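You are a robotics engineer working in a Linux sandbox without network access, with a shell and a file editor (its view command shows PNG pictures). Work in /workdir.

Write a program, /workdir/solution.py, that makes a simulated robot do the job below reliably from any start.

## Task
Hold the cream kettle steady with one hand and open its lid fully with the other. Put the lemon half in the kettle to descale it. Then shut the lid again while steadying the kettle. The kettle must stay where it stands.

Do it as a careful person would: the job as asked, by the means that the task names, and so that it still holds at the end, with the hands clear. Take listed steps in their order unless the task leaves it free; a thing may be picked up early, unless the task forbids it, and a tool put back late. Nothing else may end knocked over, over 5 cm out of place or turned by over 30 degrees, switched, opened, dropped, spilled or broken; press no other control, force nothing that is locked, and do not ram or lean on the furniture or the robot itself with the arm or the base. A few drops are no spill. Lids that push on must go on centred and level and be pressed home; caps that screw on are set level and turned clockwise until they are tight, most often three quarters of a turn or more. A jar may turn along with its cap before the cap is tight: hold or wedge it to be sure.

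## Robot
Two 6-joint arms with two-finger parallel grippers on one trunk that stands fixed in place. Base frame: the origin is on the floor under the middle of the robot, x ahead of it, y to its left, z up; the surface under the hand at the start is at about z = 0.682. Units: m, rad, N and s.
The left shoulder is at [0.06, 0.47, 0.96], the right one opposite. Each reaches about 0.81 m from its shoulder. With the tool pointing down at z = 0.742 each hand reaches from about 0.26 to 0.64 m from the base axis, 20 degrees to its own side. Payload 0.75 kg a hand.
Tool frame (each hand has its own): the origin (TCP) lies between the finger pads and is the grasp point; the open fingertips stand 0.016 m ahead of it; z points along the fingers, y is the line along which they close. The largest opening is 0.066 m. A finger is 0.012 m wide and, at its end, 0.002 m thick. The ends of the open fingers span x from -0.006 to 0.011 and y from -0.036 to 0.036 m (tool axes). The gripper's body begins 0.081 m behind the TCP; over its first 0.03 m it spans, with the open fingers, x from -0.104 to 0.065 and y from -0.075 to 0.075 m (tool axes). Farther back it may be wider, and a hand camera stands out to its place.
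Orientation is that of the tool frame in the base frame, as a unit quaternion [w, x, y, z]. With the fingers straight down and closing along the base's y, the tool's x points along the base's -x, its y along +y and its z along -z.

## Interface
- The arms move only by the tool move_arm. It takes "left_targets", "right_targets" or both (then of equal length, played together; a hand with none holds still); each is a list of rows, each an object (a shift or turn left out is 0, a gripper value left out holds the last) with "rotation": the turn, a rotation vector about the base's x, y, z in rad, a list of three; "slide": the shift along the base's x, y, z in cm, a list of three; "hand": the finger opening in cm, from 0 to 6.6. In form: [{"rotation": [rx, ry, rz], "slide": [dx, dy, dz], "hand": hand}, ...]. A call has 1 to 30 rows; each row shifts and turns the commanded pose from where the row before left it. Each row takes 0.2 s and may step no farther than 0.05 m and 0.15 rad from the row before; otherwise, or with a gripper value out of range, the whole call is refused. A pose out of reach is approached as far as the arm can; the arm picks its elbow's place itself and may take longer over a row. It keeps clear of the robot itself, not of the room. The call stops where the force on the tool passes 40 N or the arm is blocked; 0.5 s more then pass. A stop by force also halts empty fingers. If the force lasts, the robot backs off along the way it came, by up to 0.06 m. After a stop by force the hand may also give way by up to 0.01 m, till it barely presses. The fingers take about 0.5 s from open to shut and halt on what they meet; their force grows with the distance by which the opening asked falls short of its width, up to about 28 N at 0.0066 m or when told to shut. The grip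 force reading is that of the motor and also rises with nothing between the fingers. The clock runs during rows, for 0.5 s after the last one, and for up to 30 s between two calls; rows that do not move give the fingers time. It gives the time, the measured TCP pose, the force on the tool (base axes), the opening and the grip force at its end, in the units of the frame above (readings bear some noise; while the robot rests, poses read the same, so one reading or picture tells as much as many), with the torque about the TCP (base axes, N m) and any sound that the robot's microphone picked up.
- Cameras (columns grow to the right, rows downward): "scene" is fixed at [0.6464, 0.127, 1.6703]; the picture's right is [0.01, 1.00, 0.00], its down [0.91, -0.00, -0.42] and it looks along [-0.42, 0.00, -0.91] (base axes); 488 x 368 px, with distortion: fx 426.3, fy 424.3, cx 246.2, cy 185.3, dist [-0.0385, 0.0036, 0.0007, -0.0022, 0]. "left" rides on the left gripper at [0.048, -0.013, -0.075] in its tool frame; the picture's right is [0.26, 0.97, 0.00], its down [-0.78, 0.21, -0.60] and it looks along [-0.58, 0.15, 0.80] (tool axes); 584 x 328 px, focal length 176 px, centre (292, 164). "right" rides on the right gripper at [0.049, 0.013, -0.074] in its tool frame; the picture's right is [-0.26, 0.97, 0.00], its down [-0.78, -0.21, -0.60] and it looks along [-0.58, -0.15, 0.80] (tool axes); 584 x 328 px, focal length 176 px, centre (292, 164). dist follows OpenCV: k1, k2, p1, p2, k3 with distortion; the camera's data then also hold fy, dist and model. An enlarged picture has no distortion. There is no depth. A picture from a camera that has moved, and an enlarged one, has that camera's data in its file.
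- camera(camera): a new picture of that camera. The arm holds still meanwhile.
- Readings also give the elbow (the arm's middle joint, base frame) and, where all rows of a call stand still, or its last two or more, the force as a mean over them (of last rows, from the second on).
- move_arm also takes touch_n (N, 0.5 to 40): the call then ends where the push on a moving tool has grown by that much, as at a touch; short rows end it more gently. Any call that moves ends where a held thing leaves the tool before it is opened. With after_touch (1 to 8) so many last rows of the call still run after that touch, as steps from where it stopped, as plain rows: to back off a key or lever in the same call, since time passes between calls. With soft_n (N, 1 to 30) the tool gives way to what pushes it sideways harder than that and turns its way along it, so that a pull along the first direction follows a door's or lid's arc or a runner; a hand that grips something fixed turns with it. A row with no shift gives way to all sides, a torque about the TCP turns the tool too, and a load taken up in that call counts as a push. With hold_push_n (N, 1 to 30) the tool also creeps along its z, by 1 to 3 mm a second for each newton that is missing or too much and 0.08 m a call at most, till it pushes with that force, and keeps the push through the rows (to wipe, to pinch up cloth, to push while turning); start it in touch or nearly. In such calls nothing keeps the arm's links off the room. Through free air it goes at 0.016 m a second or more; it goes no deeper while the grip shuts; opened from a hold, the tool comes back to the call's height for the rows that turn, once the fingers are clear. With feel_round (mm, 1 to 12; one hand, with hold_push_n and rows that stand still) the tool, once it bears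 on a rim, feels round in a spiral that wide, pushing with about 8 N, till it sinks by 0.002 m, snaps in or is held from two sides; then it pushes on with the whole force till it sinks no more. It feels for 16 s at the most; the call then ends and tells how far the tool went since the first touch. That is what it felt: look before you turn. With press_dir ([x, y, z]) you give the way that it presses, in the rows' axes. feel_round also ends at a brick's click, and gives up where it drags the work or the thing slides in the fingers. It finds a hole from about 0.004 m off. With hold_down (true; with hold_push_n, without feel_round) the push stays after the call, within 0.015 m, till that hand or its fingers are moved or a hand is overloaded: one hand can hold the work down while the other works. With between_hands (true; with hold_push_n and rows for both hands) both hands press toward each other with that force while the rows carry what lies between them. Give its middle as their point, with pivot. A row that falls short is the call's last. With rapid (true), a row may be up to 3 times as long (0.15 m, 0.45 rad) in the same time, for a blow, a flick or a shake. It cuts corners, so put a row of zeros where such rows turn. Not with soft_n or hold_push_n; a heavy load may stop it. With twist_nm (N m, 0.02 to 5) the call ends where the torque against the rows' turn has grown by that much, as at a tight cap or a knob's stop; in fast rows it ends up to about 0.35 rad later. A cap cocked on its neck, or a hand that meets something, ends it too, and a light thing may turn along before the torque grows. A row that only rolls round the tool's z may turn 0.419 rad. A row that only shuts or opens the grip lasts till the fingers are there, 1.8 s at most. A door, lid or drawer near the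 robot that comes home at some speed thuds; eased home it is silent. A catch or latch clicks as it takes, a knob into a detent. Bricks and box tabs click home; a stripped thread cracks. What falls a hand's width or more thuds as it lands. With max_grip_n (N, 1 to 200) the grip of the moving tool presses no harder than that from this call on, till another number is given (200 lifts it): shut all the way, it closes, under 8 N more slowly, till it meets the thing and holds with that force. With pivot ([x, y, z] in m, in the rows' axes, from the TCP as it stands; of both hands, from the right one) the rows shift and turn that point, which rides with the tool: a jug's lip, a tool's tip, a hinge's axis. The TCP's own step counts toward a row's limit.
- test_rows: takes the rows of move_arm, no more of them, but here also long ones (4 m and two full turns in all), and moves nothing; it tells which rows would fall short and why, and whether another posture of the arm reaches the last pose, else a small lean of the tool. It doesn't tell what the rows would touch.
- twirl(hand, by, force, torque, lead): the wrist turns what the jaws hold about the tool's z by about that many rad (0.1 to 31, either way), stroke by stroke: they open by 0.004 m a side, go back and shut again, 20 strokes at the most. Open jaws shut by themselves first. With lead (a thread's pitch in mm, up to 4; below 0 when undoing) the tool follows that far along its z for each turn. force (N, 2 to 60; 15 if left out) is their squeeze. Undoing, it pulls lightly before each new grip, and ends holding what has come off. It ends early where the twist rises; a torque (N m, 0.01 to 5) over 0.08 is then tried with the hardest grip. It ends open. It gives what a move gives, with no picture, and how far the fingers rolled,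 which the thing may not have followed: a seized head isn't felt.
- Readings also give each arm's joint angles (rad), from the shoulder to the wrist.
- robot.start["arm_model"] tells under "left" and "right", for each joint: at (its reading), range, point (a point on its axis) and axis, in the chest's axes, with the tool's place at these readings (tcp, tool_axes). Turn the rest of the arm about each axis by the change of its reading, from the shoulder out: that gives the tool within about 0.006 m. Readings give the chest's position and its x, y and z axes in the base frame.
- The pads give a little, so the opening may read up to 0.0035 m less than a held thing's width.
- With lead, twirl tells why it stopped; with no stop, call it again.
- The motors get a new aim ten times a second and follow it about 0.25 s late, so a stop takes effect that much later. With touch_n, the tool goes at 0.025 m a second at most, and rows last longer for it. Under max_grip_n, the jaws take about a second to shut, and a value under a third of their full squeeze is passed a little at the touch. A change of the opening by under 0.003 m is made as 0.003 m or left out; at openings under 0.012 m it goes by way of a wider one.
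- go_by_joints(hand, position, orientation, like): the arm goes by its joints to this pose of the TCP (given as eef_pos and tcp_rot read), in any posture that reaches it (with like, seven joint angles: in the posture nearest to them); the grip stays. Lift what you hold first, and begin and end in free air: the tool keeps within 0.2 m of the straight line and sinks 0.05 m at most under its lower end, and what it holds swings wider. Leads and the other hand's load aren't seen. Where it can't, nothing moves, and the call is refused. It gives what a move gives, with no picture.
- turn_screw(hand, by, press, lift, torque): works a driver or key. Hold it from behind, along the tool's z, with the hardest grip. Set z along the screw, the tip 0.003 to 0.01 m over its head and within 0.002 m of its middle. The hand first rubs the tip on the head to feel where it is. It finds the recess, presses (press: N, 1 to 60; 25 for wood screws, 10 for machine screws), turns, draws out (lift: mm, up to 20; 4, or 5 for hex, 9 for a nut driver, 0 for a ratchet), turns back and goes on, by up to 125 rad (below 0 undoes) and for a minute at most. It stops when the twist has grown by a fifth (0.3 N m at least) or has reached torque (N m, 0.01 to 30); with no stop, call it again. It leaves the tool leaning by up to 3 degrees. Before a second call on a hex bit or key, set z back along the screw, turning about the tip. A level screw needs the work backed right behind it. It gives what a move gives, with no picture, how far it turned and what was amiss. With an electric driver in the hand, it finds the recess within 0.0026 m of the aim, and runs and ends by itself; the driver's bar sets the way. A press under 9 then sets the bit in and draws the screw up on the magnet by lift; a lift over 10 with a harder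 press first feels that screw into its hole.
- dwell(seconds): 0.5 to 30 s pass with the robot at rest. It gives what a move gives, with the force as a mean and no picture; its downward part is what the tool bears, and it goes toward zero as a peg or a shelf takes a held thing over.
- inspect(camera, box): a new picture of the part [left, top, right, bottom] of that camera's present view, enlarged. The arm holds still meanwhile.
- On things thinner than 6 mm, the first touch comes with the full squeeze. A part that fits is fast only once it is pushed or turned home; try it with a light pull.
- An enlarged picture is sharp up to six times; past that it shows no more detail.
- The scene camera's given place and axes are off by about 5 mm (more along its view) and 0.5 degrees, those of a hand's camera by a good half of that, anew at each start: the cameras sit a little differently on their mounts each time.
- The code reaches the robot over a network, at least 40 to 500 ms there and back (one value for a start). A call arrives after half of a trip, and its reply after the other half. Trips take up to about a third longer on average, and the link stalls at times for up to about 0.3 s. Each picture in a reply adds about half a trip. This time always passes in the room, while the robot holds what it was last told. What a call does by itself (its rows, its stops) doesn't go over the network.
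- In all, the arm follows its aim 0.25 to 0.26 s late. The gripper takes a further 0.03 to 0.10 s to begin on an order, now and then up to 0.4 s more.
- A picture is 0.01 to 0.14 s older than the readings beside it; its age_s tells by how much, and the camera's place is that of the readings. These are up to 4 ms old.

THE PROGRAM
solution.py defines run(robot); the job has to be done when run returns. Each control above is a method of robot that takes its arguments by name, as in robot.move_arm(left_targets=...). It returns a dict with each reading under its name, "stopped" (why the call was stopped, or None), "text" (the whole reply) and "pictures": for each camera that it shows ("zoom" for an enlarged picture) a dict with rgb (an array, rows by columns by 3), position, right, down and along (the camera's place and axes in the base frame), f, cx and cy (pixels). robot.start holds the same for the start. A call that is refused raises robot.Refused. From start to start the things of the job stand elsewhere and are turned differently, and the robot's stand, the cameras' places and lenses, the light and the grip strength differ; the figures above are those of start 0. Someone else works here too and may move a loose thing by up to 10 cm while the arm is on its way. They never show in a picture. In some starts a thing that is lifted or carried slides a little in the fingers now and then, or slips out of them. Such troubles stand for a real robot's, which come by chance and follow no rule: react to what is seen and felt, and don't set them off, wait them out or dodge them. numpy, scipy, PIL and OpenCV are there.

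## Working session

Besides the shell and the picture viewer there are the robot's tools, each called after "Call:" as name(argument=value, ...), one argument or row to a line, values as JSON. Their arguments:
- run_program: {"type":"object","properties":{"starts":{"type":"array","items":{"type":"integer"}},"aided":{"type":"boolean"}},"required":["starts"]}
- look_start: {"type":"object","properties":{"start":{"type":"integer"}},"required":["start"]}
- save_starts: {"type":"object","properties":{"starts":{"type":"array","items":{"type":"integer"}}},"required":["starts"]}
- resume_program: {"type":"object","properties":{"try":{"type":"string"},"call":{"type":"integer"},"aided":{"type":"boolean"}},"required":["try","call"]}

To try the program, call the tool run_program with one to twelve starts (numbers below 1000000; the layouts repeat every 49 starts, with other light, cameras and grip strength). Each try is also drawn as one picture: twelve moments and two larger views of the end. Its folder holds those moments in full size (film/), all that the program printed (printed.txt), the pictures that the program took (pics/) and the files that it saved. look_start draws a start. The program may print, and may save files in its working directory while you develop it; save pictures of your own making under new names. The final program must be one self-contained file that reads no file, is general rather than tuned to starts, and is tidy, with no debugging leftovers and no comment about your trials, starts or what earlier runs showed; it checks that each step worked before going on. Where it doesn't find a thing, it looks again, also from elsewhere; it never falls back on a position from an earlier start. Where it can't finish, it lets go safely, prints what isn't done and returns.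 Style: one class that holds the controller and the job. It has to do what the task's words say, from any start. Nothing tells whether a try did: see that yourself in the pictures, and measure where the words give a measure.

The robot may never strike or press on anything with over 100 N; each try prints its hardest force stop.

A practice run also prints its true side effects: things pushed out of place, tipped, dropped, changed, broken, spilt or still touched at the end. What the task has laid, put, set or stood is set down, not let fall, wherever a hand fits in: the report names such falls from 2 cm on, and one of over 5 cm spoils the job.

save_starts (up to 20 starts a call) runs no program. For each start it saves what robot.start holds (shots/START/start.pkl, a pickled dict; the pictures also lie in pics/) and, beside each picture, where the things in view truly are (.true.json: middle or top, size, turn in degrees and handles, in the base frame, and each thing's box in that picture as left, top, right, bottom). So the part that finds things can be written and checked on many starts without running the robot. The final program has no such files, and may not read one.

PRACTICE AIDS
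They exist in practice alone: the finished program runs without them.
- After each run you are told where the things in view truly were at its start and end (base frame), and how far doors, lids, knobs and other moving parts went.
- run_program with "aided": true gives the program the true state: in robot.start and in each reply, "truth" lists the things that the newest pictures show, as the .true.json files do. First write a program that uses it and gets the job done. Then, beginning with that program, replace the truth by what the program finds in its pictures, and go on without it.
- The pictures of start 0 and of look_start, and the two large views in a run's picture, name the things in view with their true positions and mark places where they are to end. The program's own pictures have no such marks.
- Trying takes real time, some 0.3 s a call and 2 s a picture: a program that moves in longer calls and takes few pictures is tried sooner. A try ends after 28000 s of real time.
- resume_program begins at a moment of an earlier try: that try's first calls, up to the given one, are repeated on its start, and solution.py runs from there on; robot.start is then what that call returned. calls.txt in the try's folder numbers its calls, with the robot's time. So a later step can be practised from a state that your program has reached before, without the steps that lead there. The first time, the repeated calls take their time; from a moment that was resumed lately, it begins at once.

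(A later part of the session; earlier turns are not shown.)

```bash
cd /workdir && sed -n 1,420p src/d_job.py
```

```text
# ---------------------------------------------------------------- the job

PARK = {hand: inverse(hand, np.array([0.3, 0.45 * SIDE[hand], 1.1]), spin(1, np.pi - 0.29), 1) for hand in HANDS}
DRIFT = np.array([0.002, 0.003, 0.003, 0.005, 0.005, 0.005])  # of the joints' errors between two looks
ROW_SHARES = np.array([12.5, 12.5, 12.5, 12.5, 12.5, 7.5])  # rows for each joint's turn by a radian
LONGEST_SWING = np.array([0.6, 0.6, 0.6, 0.9, 0.6, 1.6])  # of each joint in one move by the joints
SPOUT_GRIP_N, LEMON_GRIP_N, FULL_GRIP_N = 8.0, 10.0, 200.0  # the spout slips out of a hard grip


def mirrored(hand, joints):
    """The left arm counts its rolling joints the other way round."""
    return joints * np.where([True, False, False, True, False, True], -SIDE[hand], 1.0)


def believable(found):
    return found.score > 0.34 and found.count >= 24 and found.surprise < 60


class KettleJob:
    """The controller of both arms, the estimate of the scene, and the steps of the job."""

    def __init__(self, robot):
        self.robot = robot
        self.mean, self.cov = np.zeros(len(STATE_SPREAD)), np.diag(STATE_SPREAD ** 2)
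        self.joints, self.gap, self.force, self.sounds = {}, {}, {}, ""
        self.read(robot.start)
        self.aim = dict(self.joints)  # the commanded joints
        self.gripped_at = {}  # the joints at which each hand closed on what it holds
        self.near = set()  # the hands that are within the standoff of a thing
        self.carrier = self.carried_from = None  # the hand that has the lemon, and its joints at the pick
        self.left_over_mouth = False  # whether the lemon last left the fingers above the open kettle
        self.failed = []  # the plans whose grip a hand could not get to
        self.plan = self.overview = None

    # ------------------------------------------------------------ moving

    def read(self, reply):
        for hand in HANDS:
            self.joints[hand] = mirrored(hand, np.delete(reply[hand + "_joint angles"], 2))
            self.gap[hand] = reply[hand + "_finger_gap"]
            self.force[hand] = np.linalg.norm(reply[hand + "_ft_force"])
        self.sounds += " ".join(line for line in reply["text"].splitlines() if line.startswith("heard"))
        stopped = reply["stopped"]
        if stopped:
            self.forget_aims()
        if stopped and "left the tool" in stopped:
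            self.lose_hold("left" if "(left" in stopped else "right")
        return stopped

    def forget_aims(self):
        """After a stop the robot commands both arms to where they are."""
        self.aim = {hand: joints + lag(hand, joints)[0] for hand, joints in self.joints.items()}

    def stopped_late(self):
        """Close to its force limit the robot may still stop once the call has ended."""
        if max(self.force.values()) < 36.0:
            return False
        if not self.read(self.robot.dwell(seconds=1.0)) and max(self.force.values()) > 28.0:
            return False
        self.forget_aims()
        return True

    def lose_hold(self, hand):
        self.gripped_at.pop(hand, None)
        if hand == self.carrier:
            self.release_lemon(DROP_GAP)
        raise RuntimeError("the %s hand lost its hold" % hand)

    def posture(self, hand):
        return self.joints[hand] + self.mean[SLACK[hand]]

    def tool(self, hand):
        return forward(hand, self.posture(hand))[:2]

    def balls(self, hand):
        return arm_balls(hand, self.posture(hand), self.gap[hand])

    def at_kettle(self, pose):
        return to_base(self.mean[KETTLE], *pose)

    def strain(self, hand):
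        """How far something holds the tool back, beyond what weight and friction explain."""
        joints = self.joints[hand]
        sag, play = lag(hand, joints)
        lead = self.aim[hand] - joints - sag
        return jacobian(hand, joints) @ (lead - np.clip(lead, -play, play))

    def drive(self, hand, goals, pace):
        """Command the joints through these readings, ahead by their lag; tells whether the arm was stopped."""
        aims, here = [self.aim[hand]], self.joints[hand]
        for goal in goals:
            (sag, play), step = lag(hand, goal), goal - here
            moving = np.abs(step) > 0.0015
            aim = goal + sag + np.where(moving, np.sign(step) * play, np.clip(aims[-1] - goal - sag, -play, play))
            start = np.clip(aims[-1], *np.sort([aim - step * moving, aim], axis=0))
            here = np.where(moving, goal, here)
            for first, last, stride in ((aims[-1], start, 0.03), (start, aim, pace)):
                length = np.linalg.norm(np.subtract(*forward(hand, np.array([first, last]))[0]))
                count = max(length / stride, np.abs(last - first) @ ROW_SHARES)
                aims += list(np.linspace(first, last, int(count + (0.5 if last is start else 1.0)) + 1)[1:])
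        self.aim[hand] = aims[-1]
        positions, turns = forward(hand, np.array(aims))[:2]
        rows = [{"slide": (100 * slide).tolist(), "rotation": turn_between(before, after).tolist()}
                for slide, before, after in zip(np.diff(positions, axis=0), turns, turns[1:])]
        for first in range(0, len(rows), 30):
            if self.read(self.robot.move_arm(**{hand + "_targets": rows[first:first + 30]})) or self.stopped_late():
                return True
        return False

    def readings_for(self, hand, position, turn):
        """The joint readings that truly bring the tool to these poses in the present posture."""
        here = self.posture(hand)
        joints = inverse(hand, position, turn, np.sign(here[4]))
        if np.isnan(joints).any():
            raise RuntimeError("the %s hand cannot reach that far" % hand)
        return self.joints[hand] + (joints - here + np.pi) % (2 * np.pi) - np.pi

    def follow(self, hand, position, turn, pace=0.008):
        """Lead the tool through these poses; where it touches something, the soft joints give way."""
        self.drive_through(hand, self.readings_for(hand, position, turn).reshape(-1, 6), pace)

    def drive_through(self, hand, goals, pace):
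        for _ in range(6):
            if not self.drive(hand, goals, pace):
                return
            if not self.stretched(hand):
                break
            goals = goals[min(np.abs(goals - self.joints[hand]).sum(1).argmin() + 1, len(goals) - 1):]
        raise RuntimeError("the %s arm was stopped" % hand)

    def stretched(self, hand):
        """Near full reach the joints' friction alone can read as a force that stops a move."""
        return np.linalg.norm(forward(hand, self.joints[hand])[3] - SHOULDER[hand]) > 0.54

    def move(self, hand, position, turn, within=0.01, pace=0.015):
        """Go straight to a pose and correct what is left over, unless something is in the way."""
        start, start_turn = self.tool(hand)
        shares = np.linspace(0.0, 1.0, int(np.linalg.norm(position - start) / 0.03) + 2)[1:, None]
        turns = Rotation.from_rotvec(shares * turn_between(start_turn, turn)).as_matrix() @ start_turn
        self.follow(hand, start + shares * (position - start), turns, pace)
        for _ in range(3):
            miss = position - self.tool(hand)[0]
            if np.linalg.norm(miss) < within or np.linalg.norm(self.strain(hand)) > 0.004:
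                break
            step = np.linalg.solve(jacobian(hand, self.posture(hand))[:, :3], miss)
            self.drive(hand, [self.joints[hand] + np.pad(np.clip(step, -0.03, 0.03), (0, 3))], pace)
        if np.linalg.norm(position - self.tool(hand)[0]) > within + 0.008:
            raise RuntimeError("the %s hand did not get to its place" % hand)

    def lean(self, hand, force):
        """Push on what the hand grips with this force, given in kettle axes."""
        rest = self.gripped_at[hand]
        torques = jacobian(hand, rest).T @ turned(spin(2, self.mean[2]), force)
        return self.drive(hand, [rest + torques / STIFFNESS], 0.004)

    def ease(self, hand):
        """Stop pushing, and leave the arm where it is."""
        self.drive(hand, [self.joints[hand]], 0.004)

    def set_gap(self, hand, gap, grip_n=FULL_GRIP_N):
        self.read(self.robot.move_arm(**{hand + "_targets": [{"hand": 100 * gap}]}, max_grip_n=grip_n))

    def grip(self, hand, thing, least, most, grip_n=FULL_GRIP_N):
        self.set_gap(hand, 0.0, grip_n)
        if not least < self.gap[hand] < most:
            raise RuntimeError("the %s hand missed the %s" % (hand, thing))
        self.gripped_at[hand] = self.joints[hand]

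    def routes(self, hand, target):
        """Ways through two raised postures to the target that keep clear of everything, best first."""
        start = self.posture(hand)
        lift, fold, turn = grid([0.0, 0.2, 0.45], [0.0, 0.7], SIDE[hand] * np.array([0.0, 0.35, -0.2]))
        detours = np.pad(np.c_[turn, -lift, fold * lift], ((0, 0), (0, 3)))
        vias = [np.vstack([end + detours, np.r_[PARK[hand][:3], end[3:]]]) for end in (start, target)]
        routes = np.array([[start, first, second, target] for first in vias[0] for second in vias[1]])
        legs = np.diff(routes, axis=1)
        samples = routes[:, :3, None] + np.linspace(0.0, 1.0, 12)[:, None] * legs[:, :, None]
        balls = arm_balls(hand, samples, self.gap[hand])
        room = np.minimum(clearance(balls, self.mean[KETTLE], self.mean[LID]), room_between(balls, self.balls(OTHER[hand])))
        room = (room - LEMON_RADIUS * (BALLS < 2) * (hand == self.carrier)).min(-1)
        lengths = np.linalg.norm(legs * [3.0, 3.0, 2.0, 1.0, 1.0, 0.5], axis=-1)
        cost = (lengths * (1 + shortfall(room, 0.06, 0.012).mean(-1))).sum(1)
        needed = min(0.015, room[0, 0, 0] - 0.003, room[0, -1, -1] - 0.003)
        clear = (room.min((1, 2)) > needed) & (limit_room(routes[:, 1:3]).min(1) > -0.15)
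        return [routes[k] for k in np.argsort(cost) if clear[k]]

    def swing_to(self, hand, joints):
        """One short move by the joints to these readings."""
        sag, play = lag(hand, joints)
        aim = np.clip(joints + sag + np.sign(joints - self.joints[hand]) * play, JOINT_LOW + 0.02, JOINT_HIGH - 0.02)
        position, turn = forward(hand, aim)[:2]
        stopped = self.read(self.robot.go_by_joints(
            hand=hand, position=position.tolist(), orientation=np.roll(Rotation.from_matrix(turn).as_quat(), 1).tolist(),
            like=np.insert(mirrored(hand, aim), 2, 0.0).tolist()))
        if stopped:
            raise RuntimeError("the %s arm was stopped on its way" % hand)
        self.aim[hand] = aim

    def travel(self, hand, target):
        """Go round the kettle and the other arm to a posture."""
        for choice, stride in enumerate((1.0, 0.5, 0.7, 0.35)):
            routes = self.routes(hand, target)
            if not routes:
                break
            route = routes[min(4 * (choice // 2), len(routes) - 1)] - self.mean[SLACK[hand]]
            if hand == self.carrier:
                return self.drive_through(hand, resample(route, 13)[1:], 0.025)
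            try:
                for start, end in zip(route, route[1:]):
                    count = int(np.ceil((np.abs(end - start) / LONGEST_SWING).max() / stride - 0.01))
                    for joints in np.linspace(start, end, count + 1)[1:]:
                        self.swing_to(hand, joints)
                return
            except self.robot.Refused:
                continue
        raise RuntimeError("no free way for the %s arm" % hand)

    def back_off(self, hand, distance=STANDOFF):
        if hand in self.near:
            self.move(hand, *backed(*self.tool(hand), distance))
            self.near.discard(hand)

    def let_go(self, hand):
        """Give up what the hand holds without a jolt, and draw the hand back."""
        if hand == self.carrier:
            self.put_back(hand)
        if hand in self.gripped_at:
            self.drive(hand, [self.gripped_at.pop(hand)], 0.004)
        if self.gap[hand] < HANDLE_GAP - 0.004:
            self.set_gap(hand, HANDLE_GAP)
        self.back_off(hand)

    def park(self, hand):
        self.let_go(hand)
        if np.abs(self.posture(hand) - PARK[hand]).max() > 0.2:
            self.travel(hand, PARK[hand])

    # ------------------------------------------------------------ seeing

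    def view(self, camera, picture=None):
        """A picture together with the arms' readings and the balls that may hide things in it."""
        joints, gaps, carrier = dict(self.joints), dict(self.gap), self.carrier

        def obstacles(state):
            centres, radii = [], []
            for hand in HANDS:
                posture = joints[hand] + state[SLACK[hand]]
                shown = BALLS < (2 * len(FINGER_BALLS) if hand == camera else len(BALLS))
                centres.append(arm_balls(hand, posture, gaps[hand])[shown])
                radii.append(BALL_RADII[shown])
                if hand == carrier:
                    centres.append([forward(hand, posture)[0]])
                    radii.append([LEMON_RADIUS + 0.004])
            return np.concatenate(centres), np.concatenate(radii)

        picture = picture or self.robot.camera(camera=camera)["pictures"][camera]
        return SimpleNamespace(camera=camera, picture=picture, joints=joints.get(camera), gap=gaps.get(camera),
                               obstacles=obstacles)

    def close_view(self, point, radius):
        """An enlarged scene picture of the space round a point."""
        whole = SimpleNamespace(camera="scene", picture=self.robot.start["pictures"]["scene"])
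        spots = pixels(self.mean, whole, point + radius * np.vstack([np.eye(3), -np.eye(3)]))
        size = np.array(whole.picture["rgb"].shape[1::-1])
        low = np.clip(spots.min(0), 0, size - 40)
        box = np.r_[low, np.clip(spots.max(0), low + 40, size)].astype(int).tolist()
        return self.view("scene", self.robot.inspect(camera="scene", box=box)["pictures"]["zoom"])

    def doubt(self, part, spread):
        indices = np.arange(len(self.mean))[part]
        self.cov[indices, indices] += np.square(spread)

    def adopt(self, found):
        if believable(found):
            self.mean, self.cov = found.mean, (found.cov + found.cov.T) / 2
        return believable(found)

    def assume_lid(self, angle, spread=0.005):
        self.mean, self.cov = loosened(self.mean, self.cov, LID, angle, spread)

    def look(self, hand, model=kettle_outline):
        """Correct the estimate from a picture of this hand's camera; tells whether the thing is there."""
        view = self.view(hand)
        self.doubt(SLACK[hand], DRIFT)
        if model is lemon_outline:
            self.doubt(LEMON, [0.002, 0.002] + [0.15 * cut_side_up(self.mean[LEMON])] * 2 + [0.0])
            return self.adopt(fit(self.mean, self.cov, view, model)) or self.adopt(search_lemon(self.mean, self.cov, view))
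        if self.adopt(fit(self.mean, self.cov, view, model)):
            return True
        self.doubt(SLACK[hand], 4 * DRIFT)
        self.doubt(KETTLE, [0.005, 0.005, 0.05])
        return self.adopt(fit(self.mean, self.cov, view, model))

    def kettle_view(self):
        return self.close_view(self.at_kettle((np.array([0.02, 0.0, 0.17]), np.eye(3)))[0], 0.19)

    def lid_is_open(self):
        """The mouth is as dark as the lid, so it is the outline of the upright lid that tells."""
        view = self.kettle_view()
        self.doubt(KETTLE, [0.001, 0.001, 0.015])
        upright = fit(*loosened(self.mean, self.cov, LID, OPEN, 0.02), view, kettle_outline)
        if upright.score > 0.27 and upright.lid_weights.size >= 15 and upright.lid_weights.mean() > 0.19:
            self.adopt(upright)
            self.assume_lid(OPEN)
            return True
        if not self.adopt(fit(*loosened(self.mean, self.cov, LID, min(self.mean[LID], AJAR), 0.02), view, kettle_outline)):
            raise RuntimeError("the lid cannot be seen")
        return False

    def lid_angle(self, hand, guess, spread):
        """Measure the lid's angle with this hand's camera."""
        self.assume_lid(guess, spread)
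        self.look(hand)
        return self.mean[LID]

    def search(self, finder):
        """Look for a thing all over the counter; failing that, again with the arms aside and from their cameras."""
        if self.adopt(finder(self.mean, self.cov, self.view("scene"))):
            return True
        for hand in self.hands_in_leaving_order():
            self.park(hand)
            self.set_gap(hand, WIDE)
        return any(self.adopt(finder(self.mean, self.cov, self.view(camera))) for camera in ("scene",) + HANDS)

    def hands_in_leaving_order(self):
        return sorted(HANDS, key=lambda hand: self.plan is not None and hand == self.plan.hold.hand)

    def approach(self, plan, pose, gap, distances, model=kettle_outline):
        """Go to a grip's standoff and close in on `pose`, looking before each step; tells whether the thing stayed."""
        hand, planned = plan.hand, pose()[0]
        self.back_off(hand)
        standoff = inverse(hand, *backed(*pose(), STANDOFF), np.sign(plan.joints[0, 4]))
        fits = np.abs(standoff - plan.joints[0]).max() < 0.6
        if gap is not None and abs(gap - self.gap[hand]) > 0.002:
            self.set_gap(hand, gap)
        try:
            self.travel(hand, standoff if fits else plan.joints[0])
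        except RuntimeError:
            self.failed.append(plan)
            raise
        for step, distance in enumerate(distances):
            seen = self.look(hand, model) or (step > 0 and model is kettle_outline and self.gripped_at)
            if not seen or np.linalg.norm(pose()[0] - planned) > 0.03:
                return False
            self.near.add(hand)
            self.move(hand, *backed(*pose(), distance), within=0.0025 + distance / 10)
        return True

    def approach_kettle(self, plan, pose, gap, distances):
        if not self.approach(plan, lambda: self.at_kettle(pose), gap, distances):
            raise RuntimeError("the %s hand does not see the kettle where it was" % plan.hand)

    # ------------------------------------------------------------ the steps

    def survey(self):
        """Find the kettle, move the arms aside and measure their errors against it."""
        pictures = self.robot.start["pictures"]
        for hand in HANDS:
            self.adopt(fit(self.mean, self.cov, self.view(hand, pictures[hand]), finger_outline))
        self.mean[KETTLE] = [0.45, 0.1, 0.0]
        self.adopt(search_kettle(self.mean, self.cov, self.view("scene", pictures["scene"])))
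        for hand in HANDS:
            self.park(hand)
            self.adopt(fit(self.mean, self.cov, self.view(hand), finger_outline))
        self.overview = self.view("scene")
        self.find_kettle()

    def find_kettle(self):
        if not self.search(search_kettle):
            raise RuntimeError("the kettle was not found")
        if not self.lid_is_open():
            self.assume_lid(np.clip(self.mean[LID], 0.0, AJAR), 0.02)
        self.plan = plan_lid(self.mean[KETTLE])
        if self.plan is None:
            raise RuntimeError("the kettle's handle and lid are out of reach")

    def hold_kettle(self):
        plan = self.plan.hold
        if plan.hand in self.gripped_at:
            return
        self.park(OTHER[plan.hand])
        if self.plan.by_spout:
            self.approach_kettle(plan, spout_pose(plan.grip), SPOUT_GAP, (0.035, 0.012, 0.0))
            self.grip(plan.hand, "spout", 0.005, 0.03, SPOUT_GRIP_N)
        else:
            self.approach_kettle(plan, handle_pose(plan.grip), HANDLE_GAP, (0.035, 0.0))
            self.grip(plan.hand, "handle", 0.014, 0.032)
        self.doubt(KETTLE, [0.002, 0.002, 0.02])
        self.steady(0.0)

    def steady(self, pull):
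        """Bear down on the kettle, the harder the more the other hand pulls at the lid."""
        inward = 0.0 if self.plan.by_spout else -1.5 - 0.3 * pull
        self.lean(self.plan.hold.hand, [inward, 0.0, -5.0 - 0.8 * pull])

    def grip_knob(self, lid):
        plan = self.plan.knob
        standoff = SimpleNamespace(hand=plan.hand, joints=plan.joints[::-1] if lid > 1.0 else plan.joints)
        self.approach_kettle(standoff, knob_pose(plan.grip, lid), KNOB_GAP, (0.03, 0.0))
        self.grip(plan.hand, "knob", 0.015, 0.03)

    def swing_lid(self, start, end):
        """Lead the lid by its knob a stretch at a time, giving way where the hinge holds the hand off its arc."""
        hand = self.plan.knob.hand
        lids = np.linspace(start, end, int(abs(end - start) / 0.08) + 2)
        positions, turns = self.at_kettle(knob_pose(self.plan.knob.grip, lids))
        for first in range(1, len(lids), 4):
            off, along = self.tool(hand)[0] - positions[first - 1], unit(positions[first] - positions[first - 1])
            positions = positions + off - along * (off @ along)
            self.follow(hand, positions[first:first + 4], turns[first:first + 4])
            self.gripped_at[hand] = self.joints[hand]
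            if self.gap[hand] < 0.013:
                self.lose_hold(hand)
            if np.linalg.norm(self.strain(hand)) > 0.015:
                raise RuntimeError("the lid does not follow its knob")

    def free_catch(self):
        """Pull the knob up, harder by steps, till the lid comes."""
        hand = self.plan.knob.hand
        start = self.tool(hand)[0]
```

```bash
cd /workdir && sed -n 420,700p src/d_job.py
```

```text
        start = self.tool(hand)[0]
        for pull in np.arange(3.0, 34.0, 3.0):
            if pull > 6.0:
                self.steady(pull - 6.0)
            self.lean(hand, [0.1 * pull, 0.0, pull])
            if self.gap[hand] < 0.013:
                break
            if (self.tool(hand)[0] - start)[2] > 0.005:
                self.steady(0.0)
                return
        raise RuntimeError("the lid's catch did not give")

    def get_under_lid(self):
        """Slip the lower finger into the slot in front of the lid; where it is held back, aim lower or higher."""
        plan = self.plan.fork
        hand = plan.hand
        entry, under = fork_pose(plan.grip, FORK_LIDS[0], tip=SLOT), fork_pose(plan.grip, FORK_LIDS[0])
        self.approach_kettle(plan, backed(*entry, 0.012), WIDE, (0.025, 0.0))
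        for shift in (0.0, 0.003, -0.003, 0.006):
            shift = shift * plan.grip["flip"] * entry[1][:, 1]
            self.look(hand)
            self.move(hand, *self.at_kettle(backed(entry[0] + shift, entry[1], 0.006)), within=0.0015)
            inside = self.at_kettle((under[0] + shift, under[1]))
            self.follow(hand, *inside, 0.004)
            if (inside[0] - self.tool(hand)[0]) @ inside[1][:, 2] < 0.004:
                return
            self.move(hand, *self.at_kettle(backed(*entry, 0.014)))
        raise RuntimeError("the finger did not get under the lid")

    def lift_with_finger(self):
        """Lift the lid a stretch at a time; a fingertip that sticks to it is not forced on toward the hinge."""
        hand, grip = self.plan.fork.hand, dict(self.plan.fork.grip)
        for start, end in zip(FORK_LIDS, FORK_LIDS[1:]):
            self.follow(hand, *self.at_kettle(fork_pose(grip, np.linspace(start, end, 4)[1:])))
            toward_hinge = turned(spin(2, self.mean[2]) @ spin(1, end), X)
            if end > 0.0 and self.strain(hand) @ toward_hinge > 0.006:
                grip["lever"] = FIRST_LEVER
        self.assume_lid(OPEN, 0.05)
        self.back_off(hand)

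    def open_lid(self):
        if self.mean[LID] > 1.0:
            return
        opener = self.plan.knob.hand
        self.hold_kettle()
        self.grip_knob(self.mean[LID] if self.mean[LID] > AJAR / 2 else 0.0)
        self.free_catch()
        if self.plan.fork:
            self.swing_lid(UNLATCHED, AJAR + 0.03)
            self.assume_lid(AJAR, 0.02)
            self.let_go(opener)
            self.get_under_lid()
            self.lift_with_finger()
        else:
            self.swing_lid(0.1, OPEN + 0.02)
            self.assume_lid(OPEN, 0.05)
            self.let_go(opener)
        self.park(opener)
        if not self.lid_is_open():
            raise RuntimeError("the lid did not stay open")

    def pick_lemon(self, plan):
        """Tells whether the hand got the lemon."""
        hand = plan.hand
        if not self.approach(plan, lambda: raised(*lemon_pose(plan.grip, self.mean[LEMON]), 0.006), WIDE,
                             (0.04, 0.01, 0.0), lemon_outline):
            return False
        self.follow(hand, *lemon_pose(plan.grip, self.mean[LEMON]), 0.004)
        self.ease(hand)
        self.set_gap(hand, 0.0, LEMON_GRIP_N)
        if not 0.04 < self.gap[hand] < 0.058:
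            self.set_gap(hand, WIDE)
            return False
        self.carrier, self.carried_from = hand, self.posture(hand)
        return True

    def nudge_lemon(self, plan):
        if self.approach(plan, lambda: nudge_pose(plan.grip, self.mean[LEMON], 0.0), NUDGE_GAP,
                         (0.04, 0.01, 0.0), lemon_outline):
            self.follow(plan.hand, *nudge_pose(plan.grip, self.mean[LEMON], 1.0), 0.004)

    def check_lemon(self, hand):
        if self.gap[hand] < 0.018:
            self.lose_hold(hand)

    def release_lemon(self, gap):
        hand = self.carrier
        place = in_kettle_axes(self.mean[KETTLE], self.tool(hand)[0])
        self.carrier, self.left_over_mouth = None, np.linalg.norm(place[:2]) < RIM_RADIUS + 0.015
        self.set_gap(hand, gap)

    def put_back(self, hand):
        """Set the lemon down where it was picked up."""
        if self.gap[hand] < 0.018:
            return self.release_lemon(DROP_GAP)
        pose = forward(hand, self.carried_from)[:2]
        if np.linalg.norm(self.tool(hand)[0] - pose[0]) > 0.07:
            self.back_off(hand, 0.05)
            self.travel(hand, inverse(hand, *raised(*pose, 0.06), np.sign(self.carried_from[4])))
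        self.near.add(hand)
        self.move(hand, *raised(*pose, 0.005), within=0.004)
        self.follow(hand, *pose, 0.004)
        self.release_lemon(WIDE)

    def shift_lemon(self, plan):
        """Leave the lemon where it is easy to take; set on its edge, it rolls onto its peel."""
        hand = plan.hand
        positions, turns = shift_poses(plan.grip, self.mean[LEMON])
        self.follow(hand, positions[:-1], turns[:-1], 0.015)
        self.check_lemon(hand)
        self.follow(hand, positions[-1], turns[-1], 0.004)
        self.release_lemon(WIDE)

    def drop_lemon(self, plan):
        hand = plan.hand
        self.move(hand, *raised(*self.tool(hand), 0.06))
        self.near.discard(hand)
        self.check_lemon(hand)
        self.approach_kettle(plan, drop_pose(plan.grip, False), None, (0.04, 0.0))
        self.check_lemon(hand)
        self.look(hand)
        self.move(hand, *self.at_kettle(drop_pose(plan.grip)), within=0.003, pace=0.008)
        self.check_lemon(hand)
        self.release_lemon(DROP_GAP)
        self.read(self.robot.dwell(seconds=0.5))
        self.move(hand, *self.at_kettle(drop_pose(plan.grip, False)), within=0.004)

    def move_lemon(self):
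        """Take the lemon into the kettle or to a better place; tells whether it was let go in the kettle's mouth."""
        holder = self.plan.hold.hand
        plan = plan_lemon(self.mean[KETTLE], self.mean[LEMON], counter_corner(self.mean, self.overview),
                          holder if holder in self.gripped_at else None, self.balls(holder), self.failed)
        if plan is None:
            raise RuntimeError("the lemon is out of reach")
        hand, dropped = plan.pick.hand, False
        if not plan.holding:
            self.clear()
        if not self.lid_is_open():
            self.open_lid()
        elif "way" in plan.pick.grip:
            self.nudge_lemon(plan.pick)
        elif self.pick_lemon(plan.pick):
            try:
                if plan.drop:
                    self.drop_lemon(plan.drop)
                    dropped = True
                else:
                    self.shift_lemon(plan.pick)
            except RuntimeError as trouble:
                if self.carrier:
                    raise
                print("Setback with the lemon: %s" % trouble)
        if hand not in self.gripped_at:
            self.park(hand)
        return dropped

    def put_lemon_in(self):
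        """The water hides the lemon: it is in once it has left the fingers over the mouth and is not on the counter."""
        for _ in range(14):
            if not self.search(search_lemon):
                if self.left_over_mouth:
                    return
                raise RuntimeError("the lemon was not found")
            self.adopt(search_lemon(self.mean, self.cov, self.close_view(lemon_frame(self.mean[LEMON])[0], 0.08)))
            if self.move_lemon() and not self.adopt(search_lemon(self.mean, self.cov, self.view("scene"))):
                return
        raise RuntimeError("no hand could take the lemon to the kettle")

    def lower_with_fingers(self):
        """Hook the open lid with the upper finger, then let it ride down on the lower one."""
        plan = self.plan.fork
        hand, gap = plan.hand, plan.grip["gap"]
        standoff = SimpleNamespace(hand=hand, joints=plan.joints[::-1])
        self.approach_kettle(standoff, backed(*fork_pose(plan.grip, OPEN, gap), 0.003), WIDE, (0.045, 0.0))
        self.set_gap(hand, gap)
        self.follow(hand, *self.at_kettle(fork_pose(plan.grip, np.linspace(OPEN, FORK_LIDS[-3], 8)[1:], gap)))
        self.set_gap(hand, WIDE)
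        self.follow(hand, *self.at_kettle(fork_pose(plan.grip, np.linspace(FORK_LIDS[-3], FORK_LIDS[0], 12)[1:])))
        self.follow(hand, *self.at_kettle(backed(*fork_pose(plan.grip, FORK_LIDS[0], tip=SLOT), 0.01)), 0.004)
        self.assume_lid(AJAR, 0.02)
        self.back_off(hand)
        if self.lid_is_open():
            raise RuntimeError("the finger did not hook the lid")

    def press_home(self):
        hand = self.plan.knob.hand
        for push in np.arange(4.0, 35.0, 3.0):
            if self.lean(hand, [-0.2 * push, 0.0, -push]) or "click" in self.sounds:
                break
        self.gripped_at[hand] = self.joints[hand]
        return "click" in self.sounds

    def shut_lid(self):
        opener, self.sounds = self.plan.knob.hand, ""
        self.hold_kettle()
        if self.lid_is_open():
            if self.plan.fork:
                self.lower_with_fingers()
                self.grip_knob(AJAR)
            else:
                self.grip_knob(OPEN)
                self.swing_lid(OPEN, AJAR + 0.02)
        else:
            self.assume_lid(AJAR, 0.02)
            self.grip_knob(AJAR)
        clicked = self.press_home()
        self.let_go(opener)
        if self.lid_angle(opener, AJAR / 2, 0.03) > AJAR / 2 and not clicked:
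            raise RuntimeError("the lid did not latch")
        self.assume_lid(0.0)

    def clear(self):
        for hand in self.hands_in_leaving_order():
            self.park(hand)

    def recover(self):
        """Let go of everything and take stock."""
        self.clear()
        if self.plan:
            self.find_kettle()

    def run(self):
        steps = [("find the kettle", self.survey), ("open the lid", self.open_lid),
                 ("put the lemon half in the kettle", self.put_lemon_in), ("shut the lid", self.shut_lid),
                 ("move the hands clear", self.clear)]
        setbacks = 0
        while steps and setbacks < 6:
            try:
                if setbacks:
                    self.recover()
                while steps:
                    steps[0][1]()
                    steps.pop(0)
            except (RuntimeError, self.robot.Refused) as trouble:
                print("Setback while trying to %s: %s" % (steps[0][0], trouble))
                setbacks += 1
        if steps:
            self.give_up()
        print("Not done: " + ", ".join(name for name, _ in steps) if steps else "Done.")

    def give_up(self):
        for hand in self.hands_in_leaving_order():
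            try:
                self.park(hand)
            except (RuntimeError, self.robot.Refused) as trouble:
                print("The %s hand is not clear: %s" % (hand, trouble))


def run(robot):
    KettleJob(robot).run()
```

```bash
cd /workdir && cat src/a_geometry.py && cat src/e_debug.py
```

```text
"""Steady a kettle, open its lid, put a lemon half in it and shut the lid again.

One hand holds the kettle's handle. The other swings the lid by its knob or, where it cannot reach
behind the open lid, frees the catch by the knob and lifts the lid from below with one finger.
Outline models matched to the pictures give the places of the things and the errors of the arms.

Kettle axes: the origin is on the counter under the middle of the body, x points to the handle,
y runs along the hinge and z is up. Units are m, rad and N.
"""
from types import SimpleNamespace

import cv2
import numpy as np
from scipy.spatial.distance import cdist
from scipy.spatial.transform import Rotation

# ---------------------------------------------------------------- the robot

HANDS = ("left", "right")
OTHER = {"left": "right", "right": "left"}
SIDE = {"left": 1.0, "right": -1.0}
SHOULDER = {hand: np.array([0.06, 0.47 * SIDE[hand], 0.96]) for hand in HANDS}
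UPPER_ARM = np.array([0.06, 0.0, 0.3])
FOREARM, TOOL = 0.3, 0.2
JOINT_LOW = np.array([-3.054, -1.815, 0.035, -3.054, -1.833, -3.054])
JOINT_HIGH = np.array([3.054, 1.222, 3.107, 3.054, 2.199, 3.054])
STIFFNESS = np.array([110.0, 145.0, 200.0, 40.0, 40.0, 10.0])  # N m / rad
WIDE = 0.066
FINGERTIP, PAD_MIDDLE = 0.015, 0.0025  # along the tool's z and x
COUNTER = 0.682
CLUTTER_TOP, CLUTTER_BACK = 0.79, 0.72  # the arms keep above and in front of the other things
BOARD_FRONT, BOARD_TOP = 0.18, 0.833  # the board that carries the arms
X, Y, Z = np.eye(3)

# Balls that fill a finger from its tip back, as x, y beyond the pad, z and radius in tool axes.
FINGER_BALLS = np.array(
    [[0.001, 0.002, 0.011, 0.005]]
    + [[side * x, y, z, radius] for x, y, z, radius in (
        (0.006, 0.004, 0.0, 0.005), (0.010, 0.007, -0.015, 0.007),
        (0.013, 0.011, -0.032, 0.011), (0.016, 0.015, -0.055, 0.017)) for side in (1, -1)])
PALM_BALLS = np.array(
    [[x, y, -0.089, 0.021] for x in (-0.014, 0.014) for y in (-0.06, -0.03, 0.0, 0.03, 0.06)]
    + [[0.05, y, -0.086, 0.021] for y in (-0.014, 0.014)]
    + [[-0.008, y, -0.12, 0.035] for y in (-0.015, 0.015)]
    + [[x, y, z, 0.017] for x, z in ((-0.091, -0.104), (-0.075, -0.118)) for y in (-0.0105, 0.0105)]
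    + [[-0.055, 0.0, -0.115, 0.025], [0.0, 0.0, -0.16, 0.04]])
BALL_RADII = np.r_[np.repeat(FINGER_BALLS[:, 3], 2), PALM_BALLS[:, 3], np.full(9, 0.047)]
BALLS = np.arange(len(BALL_RADII))  # the fingers' come first, in pairs from the tips back

# ---------------------------------------------------------------- the things

BODY_HEIGHTS = np.array([0.0134, 0.05, 0.11, 0.1915])
BODY_RADII = np.array([0.0775, 0.0769, 0.0664, 0.0598])
RIM_RADIUS, RIM_TOP = 0.0576, 0.196
LID_RADIUS, LID_FRONT, LID_BOTTOM, LID_TOP = 0.0584, -0.047, 0.1925, 0.204
HINGE = np.array([0.0615, 0.0, 0.199])
KNOB, KNOB_RADIUS = np.array([-0.0135, 0.0, 0.2225]), 0.0118
SPOUT, SPOUT_RADIUS = np.array([-0.064, 0.0, 0.183]), 0.014
SWITCH, SWITCH_RADIUS = np.array([0.054, -0.0935, 0.022]), 0.025
HANDLE_RADIUS = 0.0108
HANDLE_KNOTS = np.array([[0.055, 0.1758], [0.08, 0.1795], [0.1048, 0.1781], [0.1132, 0.173],
                         [0.1182, 0.1647], [0.122, 0.1412], [0.1251, 0.0896], [0.1211, 0.0575],
                         [0.1135, 0.0485], [0.1015, 0.0441], [0.07, 0.0394]])
AJAR, OPEN = np.radians(2.9), np.radians(82.0)  # resting on the catch; against the stop
LEMON_RADIUS = 0.026


# ---------------------------------------------------------------- geometry

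def unit(vectors):
    vectors = np.asarray(vectors, float)
    return vectors / np.maximum(np.linalg.norm(vectors, axis=-1, keepdims=True), 1e-12)


def spin(axis, angle):
    """Rotation matrices about the x, y or z axis (0, 1, 2) for an array of angles."""
    angle = np.asarray(angle, float)
    a, b = (axis + 1) % 3, (axis + 2) % 3
    turn = np.zeros(angle.shape + (3, 3))
    turn[..., axis, axis] = 1.0
    turn[..., a, a] = turn[..., b, b] = np.cos(angle)
    turn[..., b, a] = np.sin(angle)
    turn[..., a, b] = -np.sin(angle)
    return turn


def turned(turn, vectors):
    return (turn @ np.asarray(vectors, float)[..., None])[..., 0]


def turn_between(start, end):
    return Rotation.from_matrix(end @ start.T).as_rotvec()


def resample(curve, count):
    """Evenly spaced points along a polyline."""
    length = np.r_[0.0, np.cumsum(np.linalg.norm(np.diff(curve, axis=0), axis=1))]
    at = np.linspace(0.0, length[-1], count)
    return np.stack([np.interp(at, length, column) for column in curve.T], axis=1)


HANDLE = resample(np.insert(HANDLE_KNOTS, 1, 0.0, axis=1), 46)
HANDLE_TANGENTS = unit(np.gradient(HANDLE, axis=0))


def swung(points, angle):
    """Where points of the shut lid lie when the lid is open by this angle."""
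    return HINGE + turned(spin(1, angle), points - HINGE)


def cut_side_up(lemon):
    return lemon[4] > 0.5


def lemon_frame(lemon):
    """The middle of the lemon's cut side and its axes, z toward the dome.

    A lemon is given by x, y, its lean about x and y, and 1 if its cut side is up or else 0.
    """
    x, y, about_x, about_y, up = lemon
    return np.array([x, y, COUNTER + up * LEMON_RADIUS]), spin(1, about_y) @ spin(0, about_x + up * np.pi)


def tool_turn(azimuth, elevation, flip, across=Z):
    """The tool's axes when it comes from this direction and closes at right angles to `across`."""
    z = -np.stack(np.broadcast_arrays(np.cos(elevation) * np.cos(azimuth),
                                      np.cos(elevation) * np.sin(azimuth), np.sin(elevation)), -1)
    y = unit(np.cross(across, z)) * np.asarray(flip)[..., None]
    return np.stack([np.cross(y, z), y, z], axis=-1)


def grid(*axes):
    return [values.ravel() for values in np.meshgrid(*axes, indexing="ij")]


# ---------------------------------------------------------------- kinematics

def forward(hand, joints):
    """The TCP, the tool's axes, the elbow and the wrist for joint vectors."""
    waist, shoulder, elbow, roll, pitch, twist = np.moveaxis(joints, -1, 0)
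    turn = spin(2, waist) @ spin(1, shoulder)
    elbow_at = SHOULDER[hand] + turn @ UPPER_ARM
    turn = turn @ spin(1, elbow)
    wrist_at = elbow_at + FOREARM * turn[..., 2]
    turn = turn @ spin(2, roll) @ spin(1, pitch) @ spin(2, twist)
    return wrist_at + TOOL * turn[..., 2], turn, elbow_at, wrist_at


def inverse(hand, position, turn, bend):
    """Joint vectors for tool poses, the wrist bent to this side (1 or -1); NaN out of reach."""
    wrist = position - TOOL * turn[..., 2] - SHOULDER[hand]
    upper, crook = np.linalg.norm(UPPER_ARM), np.arctan2(UPPER_ARM[0], UPPER_ARM[2])
    cosine = ((wrist ** 2).sum(-1) - upper ** 2 - FOREARM ** 2) / (2 * upper * FOREARM)
    fold = np.arccos(np.where(np.abs(cosine) <= 1, cosine, np.nan))
    waist = np.arctan2(wrist[..., 1], wrist[..., 0])
    lean = (np.arctan2(np.hypot(wrist[..., 0], wrist[..., 1]), wrist[..., 2])
            - np.arctan2(FOREARM * np.sin(fold), upper + FOREARM * np.cos(fold)))
    rest = np.swapaxes(spin(2, waist) @ spin(1, lean + fold), -1, -2) @ turn
    return np.stack([waist, lean - crook, fold + crook,
                     np.arctan2(bend * rest[..., 1, 2], bend * rest[..., 0, 2]),
                     bend * np.arccos(np.clip(rest[..., 2, 2], -1, 1)),
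                     np.arctan2(bend * rest[..., 2, 1], -bend * rest[..., 2, 0])], axis=-1)


def jacobian(hand, joints):
    """How the TCP moves with each joint."""
    moved = forward(hand, joints + 1e-6 * np.eye(6))[0]
    return (moved - forward(hand, joints)[0]).T / 1e-6


def lag(hand, joints):
    """How far each joint's command leads its reading: a share for the weight, and friction's either way."""
    position, turn, elbow, wrist = forward(hand, joints)
    outward = turned(spin(2, joints[0]), X)
    about_elbow = (0.8 * wrist + 0.9 * (position - 0.1 * turn[:, 2]) - 1.7 * elbow) @ outward
    about_shoulder = about_elbow + 2.7 * (elbow - SHOULDER[hand]) @ outward
    return (np.array([0.0, -0.0028 - 0.0242 * about_shoulder, 0.0015 - 0.0125 * about_elbow, 0.0, -0.0007, 0.0]),
            np.array([0.0035, 0.0098 + 0.0109 * about_shoulder, 0.0088, 0.003, 0.005, 0.003]))


def limit_room(joints):
    return np.minimum(joints - JOINT_LOW, JOINT_HIGH - joints).min(-1)


# ---------------------------------------------------------------- clearances

def arm_balls(hand, joints, gap):
    """Centres of the balls (see BALL_RADII) that fill the gripper and the arm."""
    position, turn, elbow, wrist = forward(hand, joints)
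    sides = np.tile([1.0, -1.0], len(FINGER_BALLS))[:, None]
    fingers = np.repeat(FINGER_BALLS[:, :3], 2, axis=0) * (X + Z + sides * Y)
    fingers = fingers + sides * Y * np.broadcast_to(gap, joints.shape[:-1])[..., None, None] / 2
    palm = np.broadcast_to(PALM_BALLS[:, :3], joints.shape[:-1] + (len(PALM_BALLS), 3))
    gripper = np.concatenate([fingers, palm], -2) @ np.swapaxes(turn, -1, -2) + position[..., None, :]
    links = [wrist + (elbow - wrist) * share for share in np.linspace(0.0, 1.0, 7)]
    links += [elbow + (SHOULDER[hand] - elbow) * share for share in (0.25, 0.5)]
    return np.concatenate([gripper, np.stack(links, -2)], -2)


def nearest(points, centres, radii):
    """The distance from each point to the nearest of these balls."""
    flat = points.reshape(-1, 3)
    parts = np.array_split(flat, len(flat) // 5000 + 1)
    return np.concatenate([(cdist(part, centres) - radii).min(1) for part in parts]).reshape(points.shape[:-1])


def kettle_distance(points, lid):
    """Distance from points in kettle axes to the kettle with its lid at this angle."""
    radius, height = np.hypot(points[..., 0], points[..., 1]), points[..., 2]
    wall = np.hypot(radius - np.interp(height, BODY_HEIGHTS, BODY_RADII),
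                    np.maximum(height - RIM_TOP, 0.0))
    shut = swung(points, -np.asarray(lid))
    beside = np.maximum(np.hypot(shut[..., 0], shut[..., 1]) - LID_RADIUS, LID_FRONT - shut[..., 0])
    beyond = np.maximum(shut[..., 2] - LID_TOP, LID_BOTTOM - shut[..., 2])
    disc = np.hypot(np.maximum(beside, 0.0), np.maximum(beyond, 0.0))
    return np.min([wall, disc, nearest(points, HANDLE[::2], HANDLE_RADIUS), nearest(shut, [KNOB], KNOB_RADIUS),
                   nearest(points, [SPOUT, SWITCH], [SPOUT_RADIUS, SWITCH_RADIUS])], axis=0)


def room_distance(points):
    """Distance to the counter, the robot's board and the space left to the other things."""
    x, y, z = np.moveaxis(points, -1, 0)
    board = np.hypot(np.maximum(x - BOARD_FRONT, 0.0), np.maximum(z - BOARD_TOP, 0.0))
    outside = np.maximum(np.minimum(0.17 - y, 0.63 - x), 0.0)
    clutter = np.hypot(outside, np.maximum(z - CLUTTER_TOP, 0.0))
    return np.min([z - COUNTER, board, clutter, CLUTTER_BACK - x], axis=0)


def in_kettle_axes(kettle, points):
    """Points of the base frame in the axes of a kettle given by its x, y and yaw."""
    return (points - [kettle[0], kettle[1], COUNTER]) @ spin(2, kettle[2])


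def clearance(balls, kettle, lid, on_kettle=False, on_counter=False):
    """The room between each of an arm's balls and the kettle or the furniture, but for those meant to touch."""
    from_kettle = kettle_distance(in_kettle_axes(kettle, balls), np.asarray(lid)[..., None])
    return np.minimum(from_kettle + on_kettle, room_distance(balls) + on_counter) - BALL_RADII


def room_between(balls, others):
    """The room between each of an arm's balls and the other arm's."""
    return nearest(balls, others, BALL_RADII) - BALL_RADII


def shortfall(value, wanted, scale):
    return (np.maximum(wanted - value, 0.0) / scale) ** 2




import time as _t, pickle as _p
np.set_printoptions(precision=3, suppress=True, linewidth=200)
_LOG = open('log.txt', 'w'); _print = print
def print(*a): _print(*a); _print(*a, file=_LOG, flush=True)
class Debug(KettleJob):
    n = 0; depth = 0; last = None; rec = []; ctx = ''; views = []; tr = None
    def log(s, *a): _print('%5.0f' % s.last.get('time', 0), ' ' * s.depth, *a, flush=True, file=_LOG)
    def read(s, reply):
        s.last = reply; st = reply['stopped']
        h = [l for l in reply['text'].splitlines() if l.startswith('heard')]
        if st or h: s.log('!!', (st or '')[:75], h, {k: round(float(np.linalg.norm(reply[k + '_ft_force']))) for k in HANDS})
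        try: return KettleJob.read(s, reply)
        finally:
            if hasattr(s, 'gripped_at'): s.rec.append(dict(t=reply.get('time'), aim=dict(s.aim), q=dict(s.joints), f=dict(s.force), st=st, ctx=s.ctx, held=list(s.gripped_at), gap=dict(s.gap), fv={k: (reply[k + '_ft_force'], reply[k + '_wrist_torque']) for k in HANDS}))
    def truth(s, tag=''):
        if 'truth' not in s.robot.start: return
        th = {t['name']: t for t in s.robot.camera(camera='scene')['truth']}; o = tag; s.tr = th
        if 'kettle' in th: k = th['kettle']; o += ' K %s %s tilt %s' % (k['centre'][:2], k['yaw'], k['tilt'])
        if 'kettle lid' in th: o += ' lid %s' % th['kettle lid']['now']
        if 'lemon half' in th: k = th['lemon half']; o += ' L %s tilt %s' % (k['centre'], k['tilt'])
        s.log('TRUE', o)
    def view(s, camera, picture=None):
        s.v = v = KettleJob.view(s, camera, picture); s.n += 1
        pic = dict(v.picture); pic['rgb'] = cv2.imencode('.png', pic['rgb'])[1]
        s.views.append(dict(n=s.n, camera=camera, picture=pic, joints=dict(s.joints), gaps=dict(s.gap), carrier=s.carrier, mean=s.mean.copy(), cov=s.cov.copy(), truth=s.tr))
        return v
    def adopt(s, f):
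        ok = KettleJob.adopt(s, f); v = s.v
        if f.score:
            s.log('see %d %s %.2f n%d s%.0f %s K %s lid %.1f L %s' % (s.n, v.camera, f.score, f.count, f.surprise, ('ok' if ok else 'BAD') + (' lw%.2f' % f.lid_weights.mean() if f.lid_weights.size else ''), f.mean[:3], np.degrees(f.mean[3]), f.mean[4:9]), np.round(f.mean[SLACK[v.camera]] * 1e3) if v.camera != 'scene' else '')
        else: s.log('see %d %s nothing' % (s.n, v.camera))
        im = (255 * (v.picture['rgb'][:, :, ::-1] / 255.) ** .7).astype(np.uint8).copy(); st = f.mean if f.score else s.mean
        for m, c in ((kettle_outline, (0, 0, 255)), (lemon_outline, (255, 0, 0))) + (((finger_outline, (0, 255, 0)),) if v.camera != 'scene' else ()):
            for u in visible_outline(st, v, m)[1]: cv2.circle(im, (int(u[0] * 16 - 8), int(u[1] * 16 - 8)), 12, c, -1, shift=4)
        cv2.imwrite('v%02d.jpg' % s.n, im)
        return ok
    def move(s, hand, p, t, **k):
        c = s.calls; KettleJob.move(s, hand, p, t, **k)
        s.log('move', hand[0], 'err', np.round((s.tool(hand)[0] - p) * 1e3, 1), 'calls', s.calls - c, 'F%.0f' % s.force[hand], 'strain %.1f' % (1e3 * np.linalg.norm(s.strain(hand))))
    calls = 0
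    def drive(s, *a):
        s.calls += 1; s.ctx = ('drive', a[0], a[2] if len(a) > 2 else 0)
        try: return KettleJob.drive(s, *a)
        finally: s.ctx = ''
    def swing_to(s, h, j):
        try: KettleJob.swing_to(s, h, j)
        except s.robot.Refused as e: s.log('!! refused', s.joints[h], j, str(e)[:200]); raise
        s.rec[-1].update(aim=dict(s.aim), ctx=('swing', h, 0))
    def lean(s, hand, f):
        r = KettleJob.lean(s, hand, f)
        s.log('lean', hand[0], np.array(f), 'moved', np.round((forward(hand, s.joints[hand])[0] - forward(hand, s.gripped_at[hand])[0]) @ spin(2, s.mean[2]) * 1e3, 1), 'F%.0f' % s.force[hand], 'gap', s.gap[hand]); return r
    def set_gap(s, hand, gap, *a):
        KettleJob.set_gap(s, hand, gap, *a); s.log('gap', hand[0], gap, '->', s.gap[hand], s.last[hand + '_grasp_force'])
    def follow(s, hand, p, t, pace=0.008):
        KettleJob.follow(s, hand, p, t, pace)
        if pace != 0.015: s.log('follow', hand[0], 'err', np.round((s.tool(hand)[0] - p.reshape(-1, 3)[-1]) @ spin(2, s.mean[2]) * 1e3, 1), 'F%.0f' % s.force[hand], 'strain', np.round(s.strain(hand) @ spin(2, s.mean[2]) * 1e3, 1)); s.truth()
    def approach(s, plan, *a):
        if not hasattr(plan, 'grip'): s.log('knob', {k: round(float(v), 2) for k, v in s.plan.knob.grip.items()})
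        if hasattr(plan, 'grip'): s.log('plan', plan.hand, '%.1f' % plan.cost, {k: round(float(np.degrees(v) if k in ('azimuth', 'elevation', 'pitch', 'skew', 'last_pitch', 'veer', 'roll', 'dip') else v), 3) for k, v in plan.grip.items()})
        return KettleJob.approach(s, plan, *a)
def _wrap(name):
    def f(s, *a):
        s.log('>', name); s.depth += 1
        try: return getattr(KettleJob, name)(s, *a)
        finally: s.depth -= 1; s.truth('after ' + name)
    setattr(Debug, name, f)
for _n in 'hold_kettle grip_knob free_catch get_under_lid lift_with_finger open_lid pick_lemon nudge_lemon shift_lemon drop_lemon lower_with_fingers press_home shut_lid recover'.split(): _wrap(_n)
def run(robot):
    t = _t.time(); d = Debug(robot)
    try: d.run()
    finally: _p.dump(d.rec, open('rec.pkl', 'wb')); _p.dump(d.views, open('views.pkl', 'wb')); print('real %.0f s, robot %.0f s' % (_t.time() - t, d.last['time']))
```

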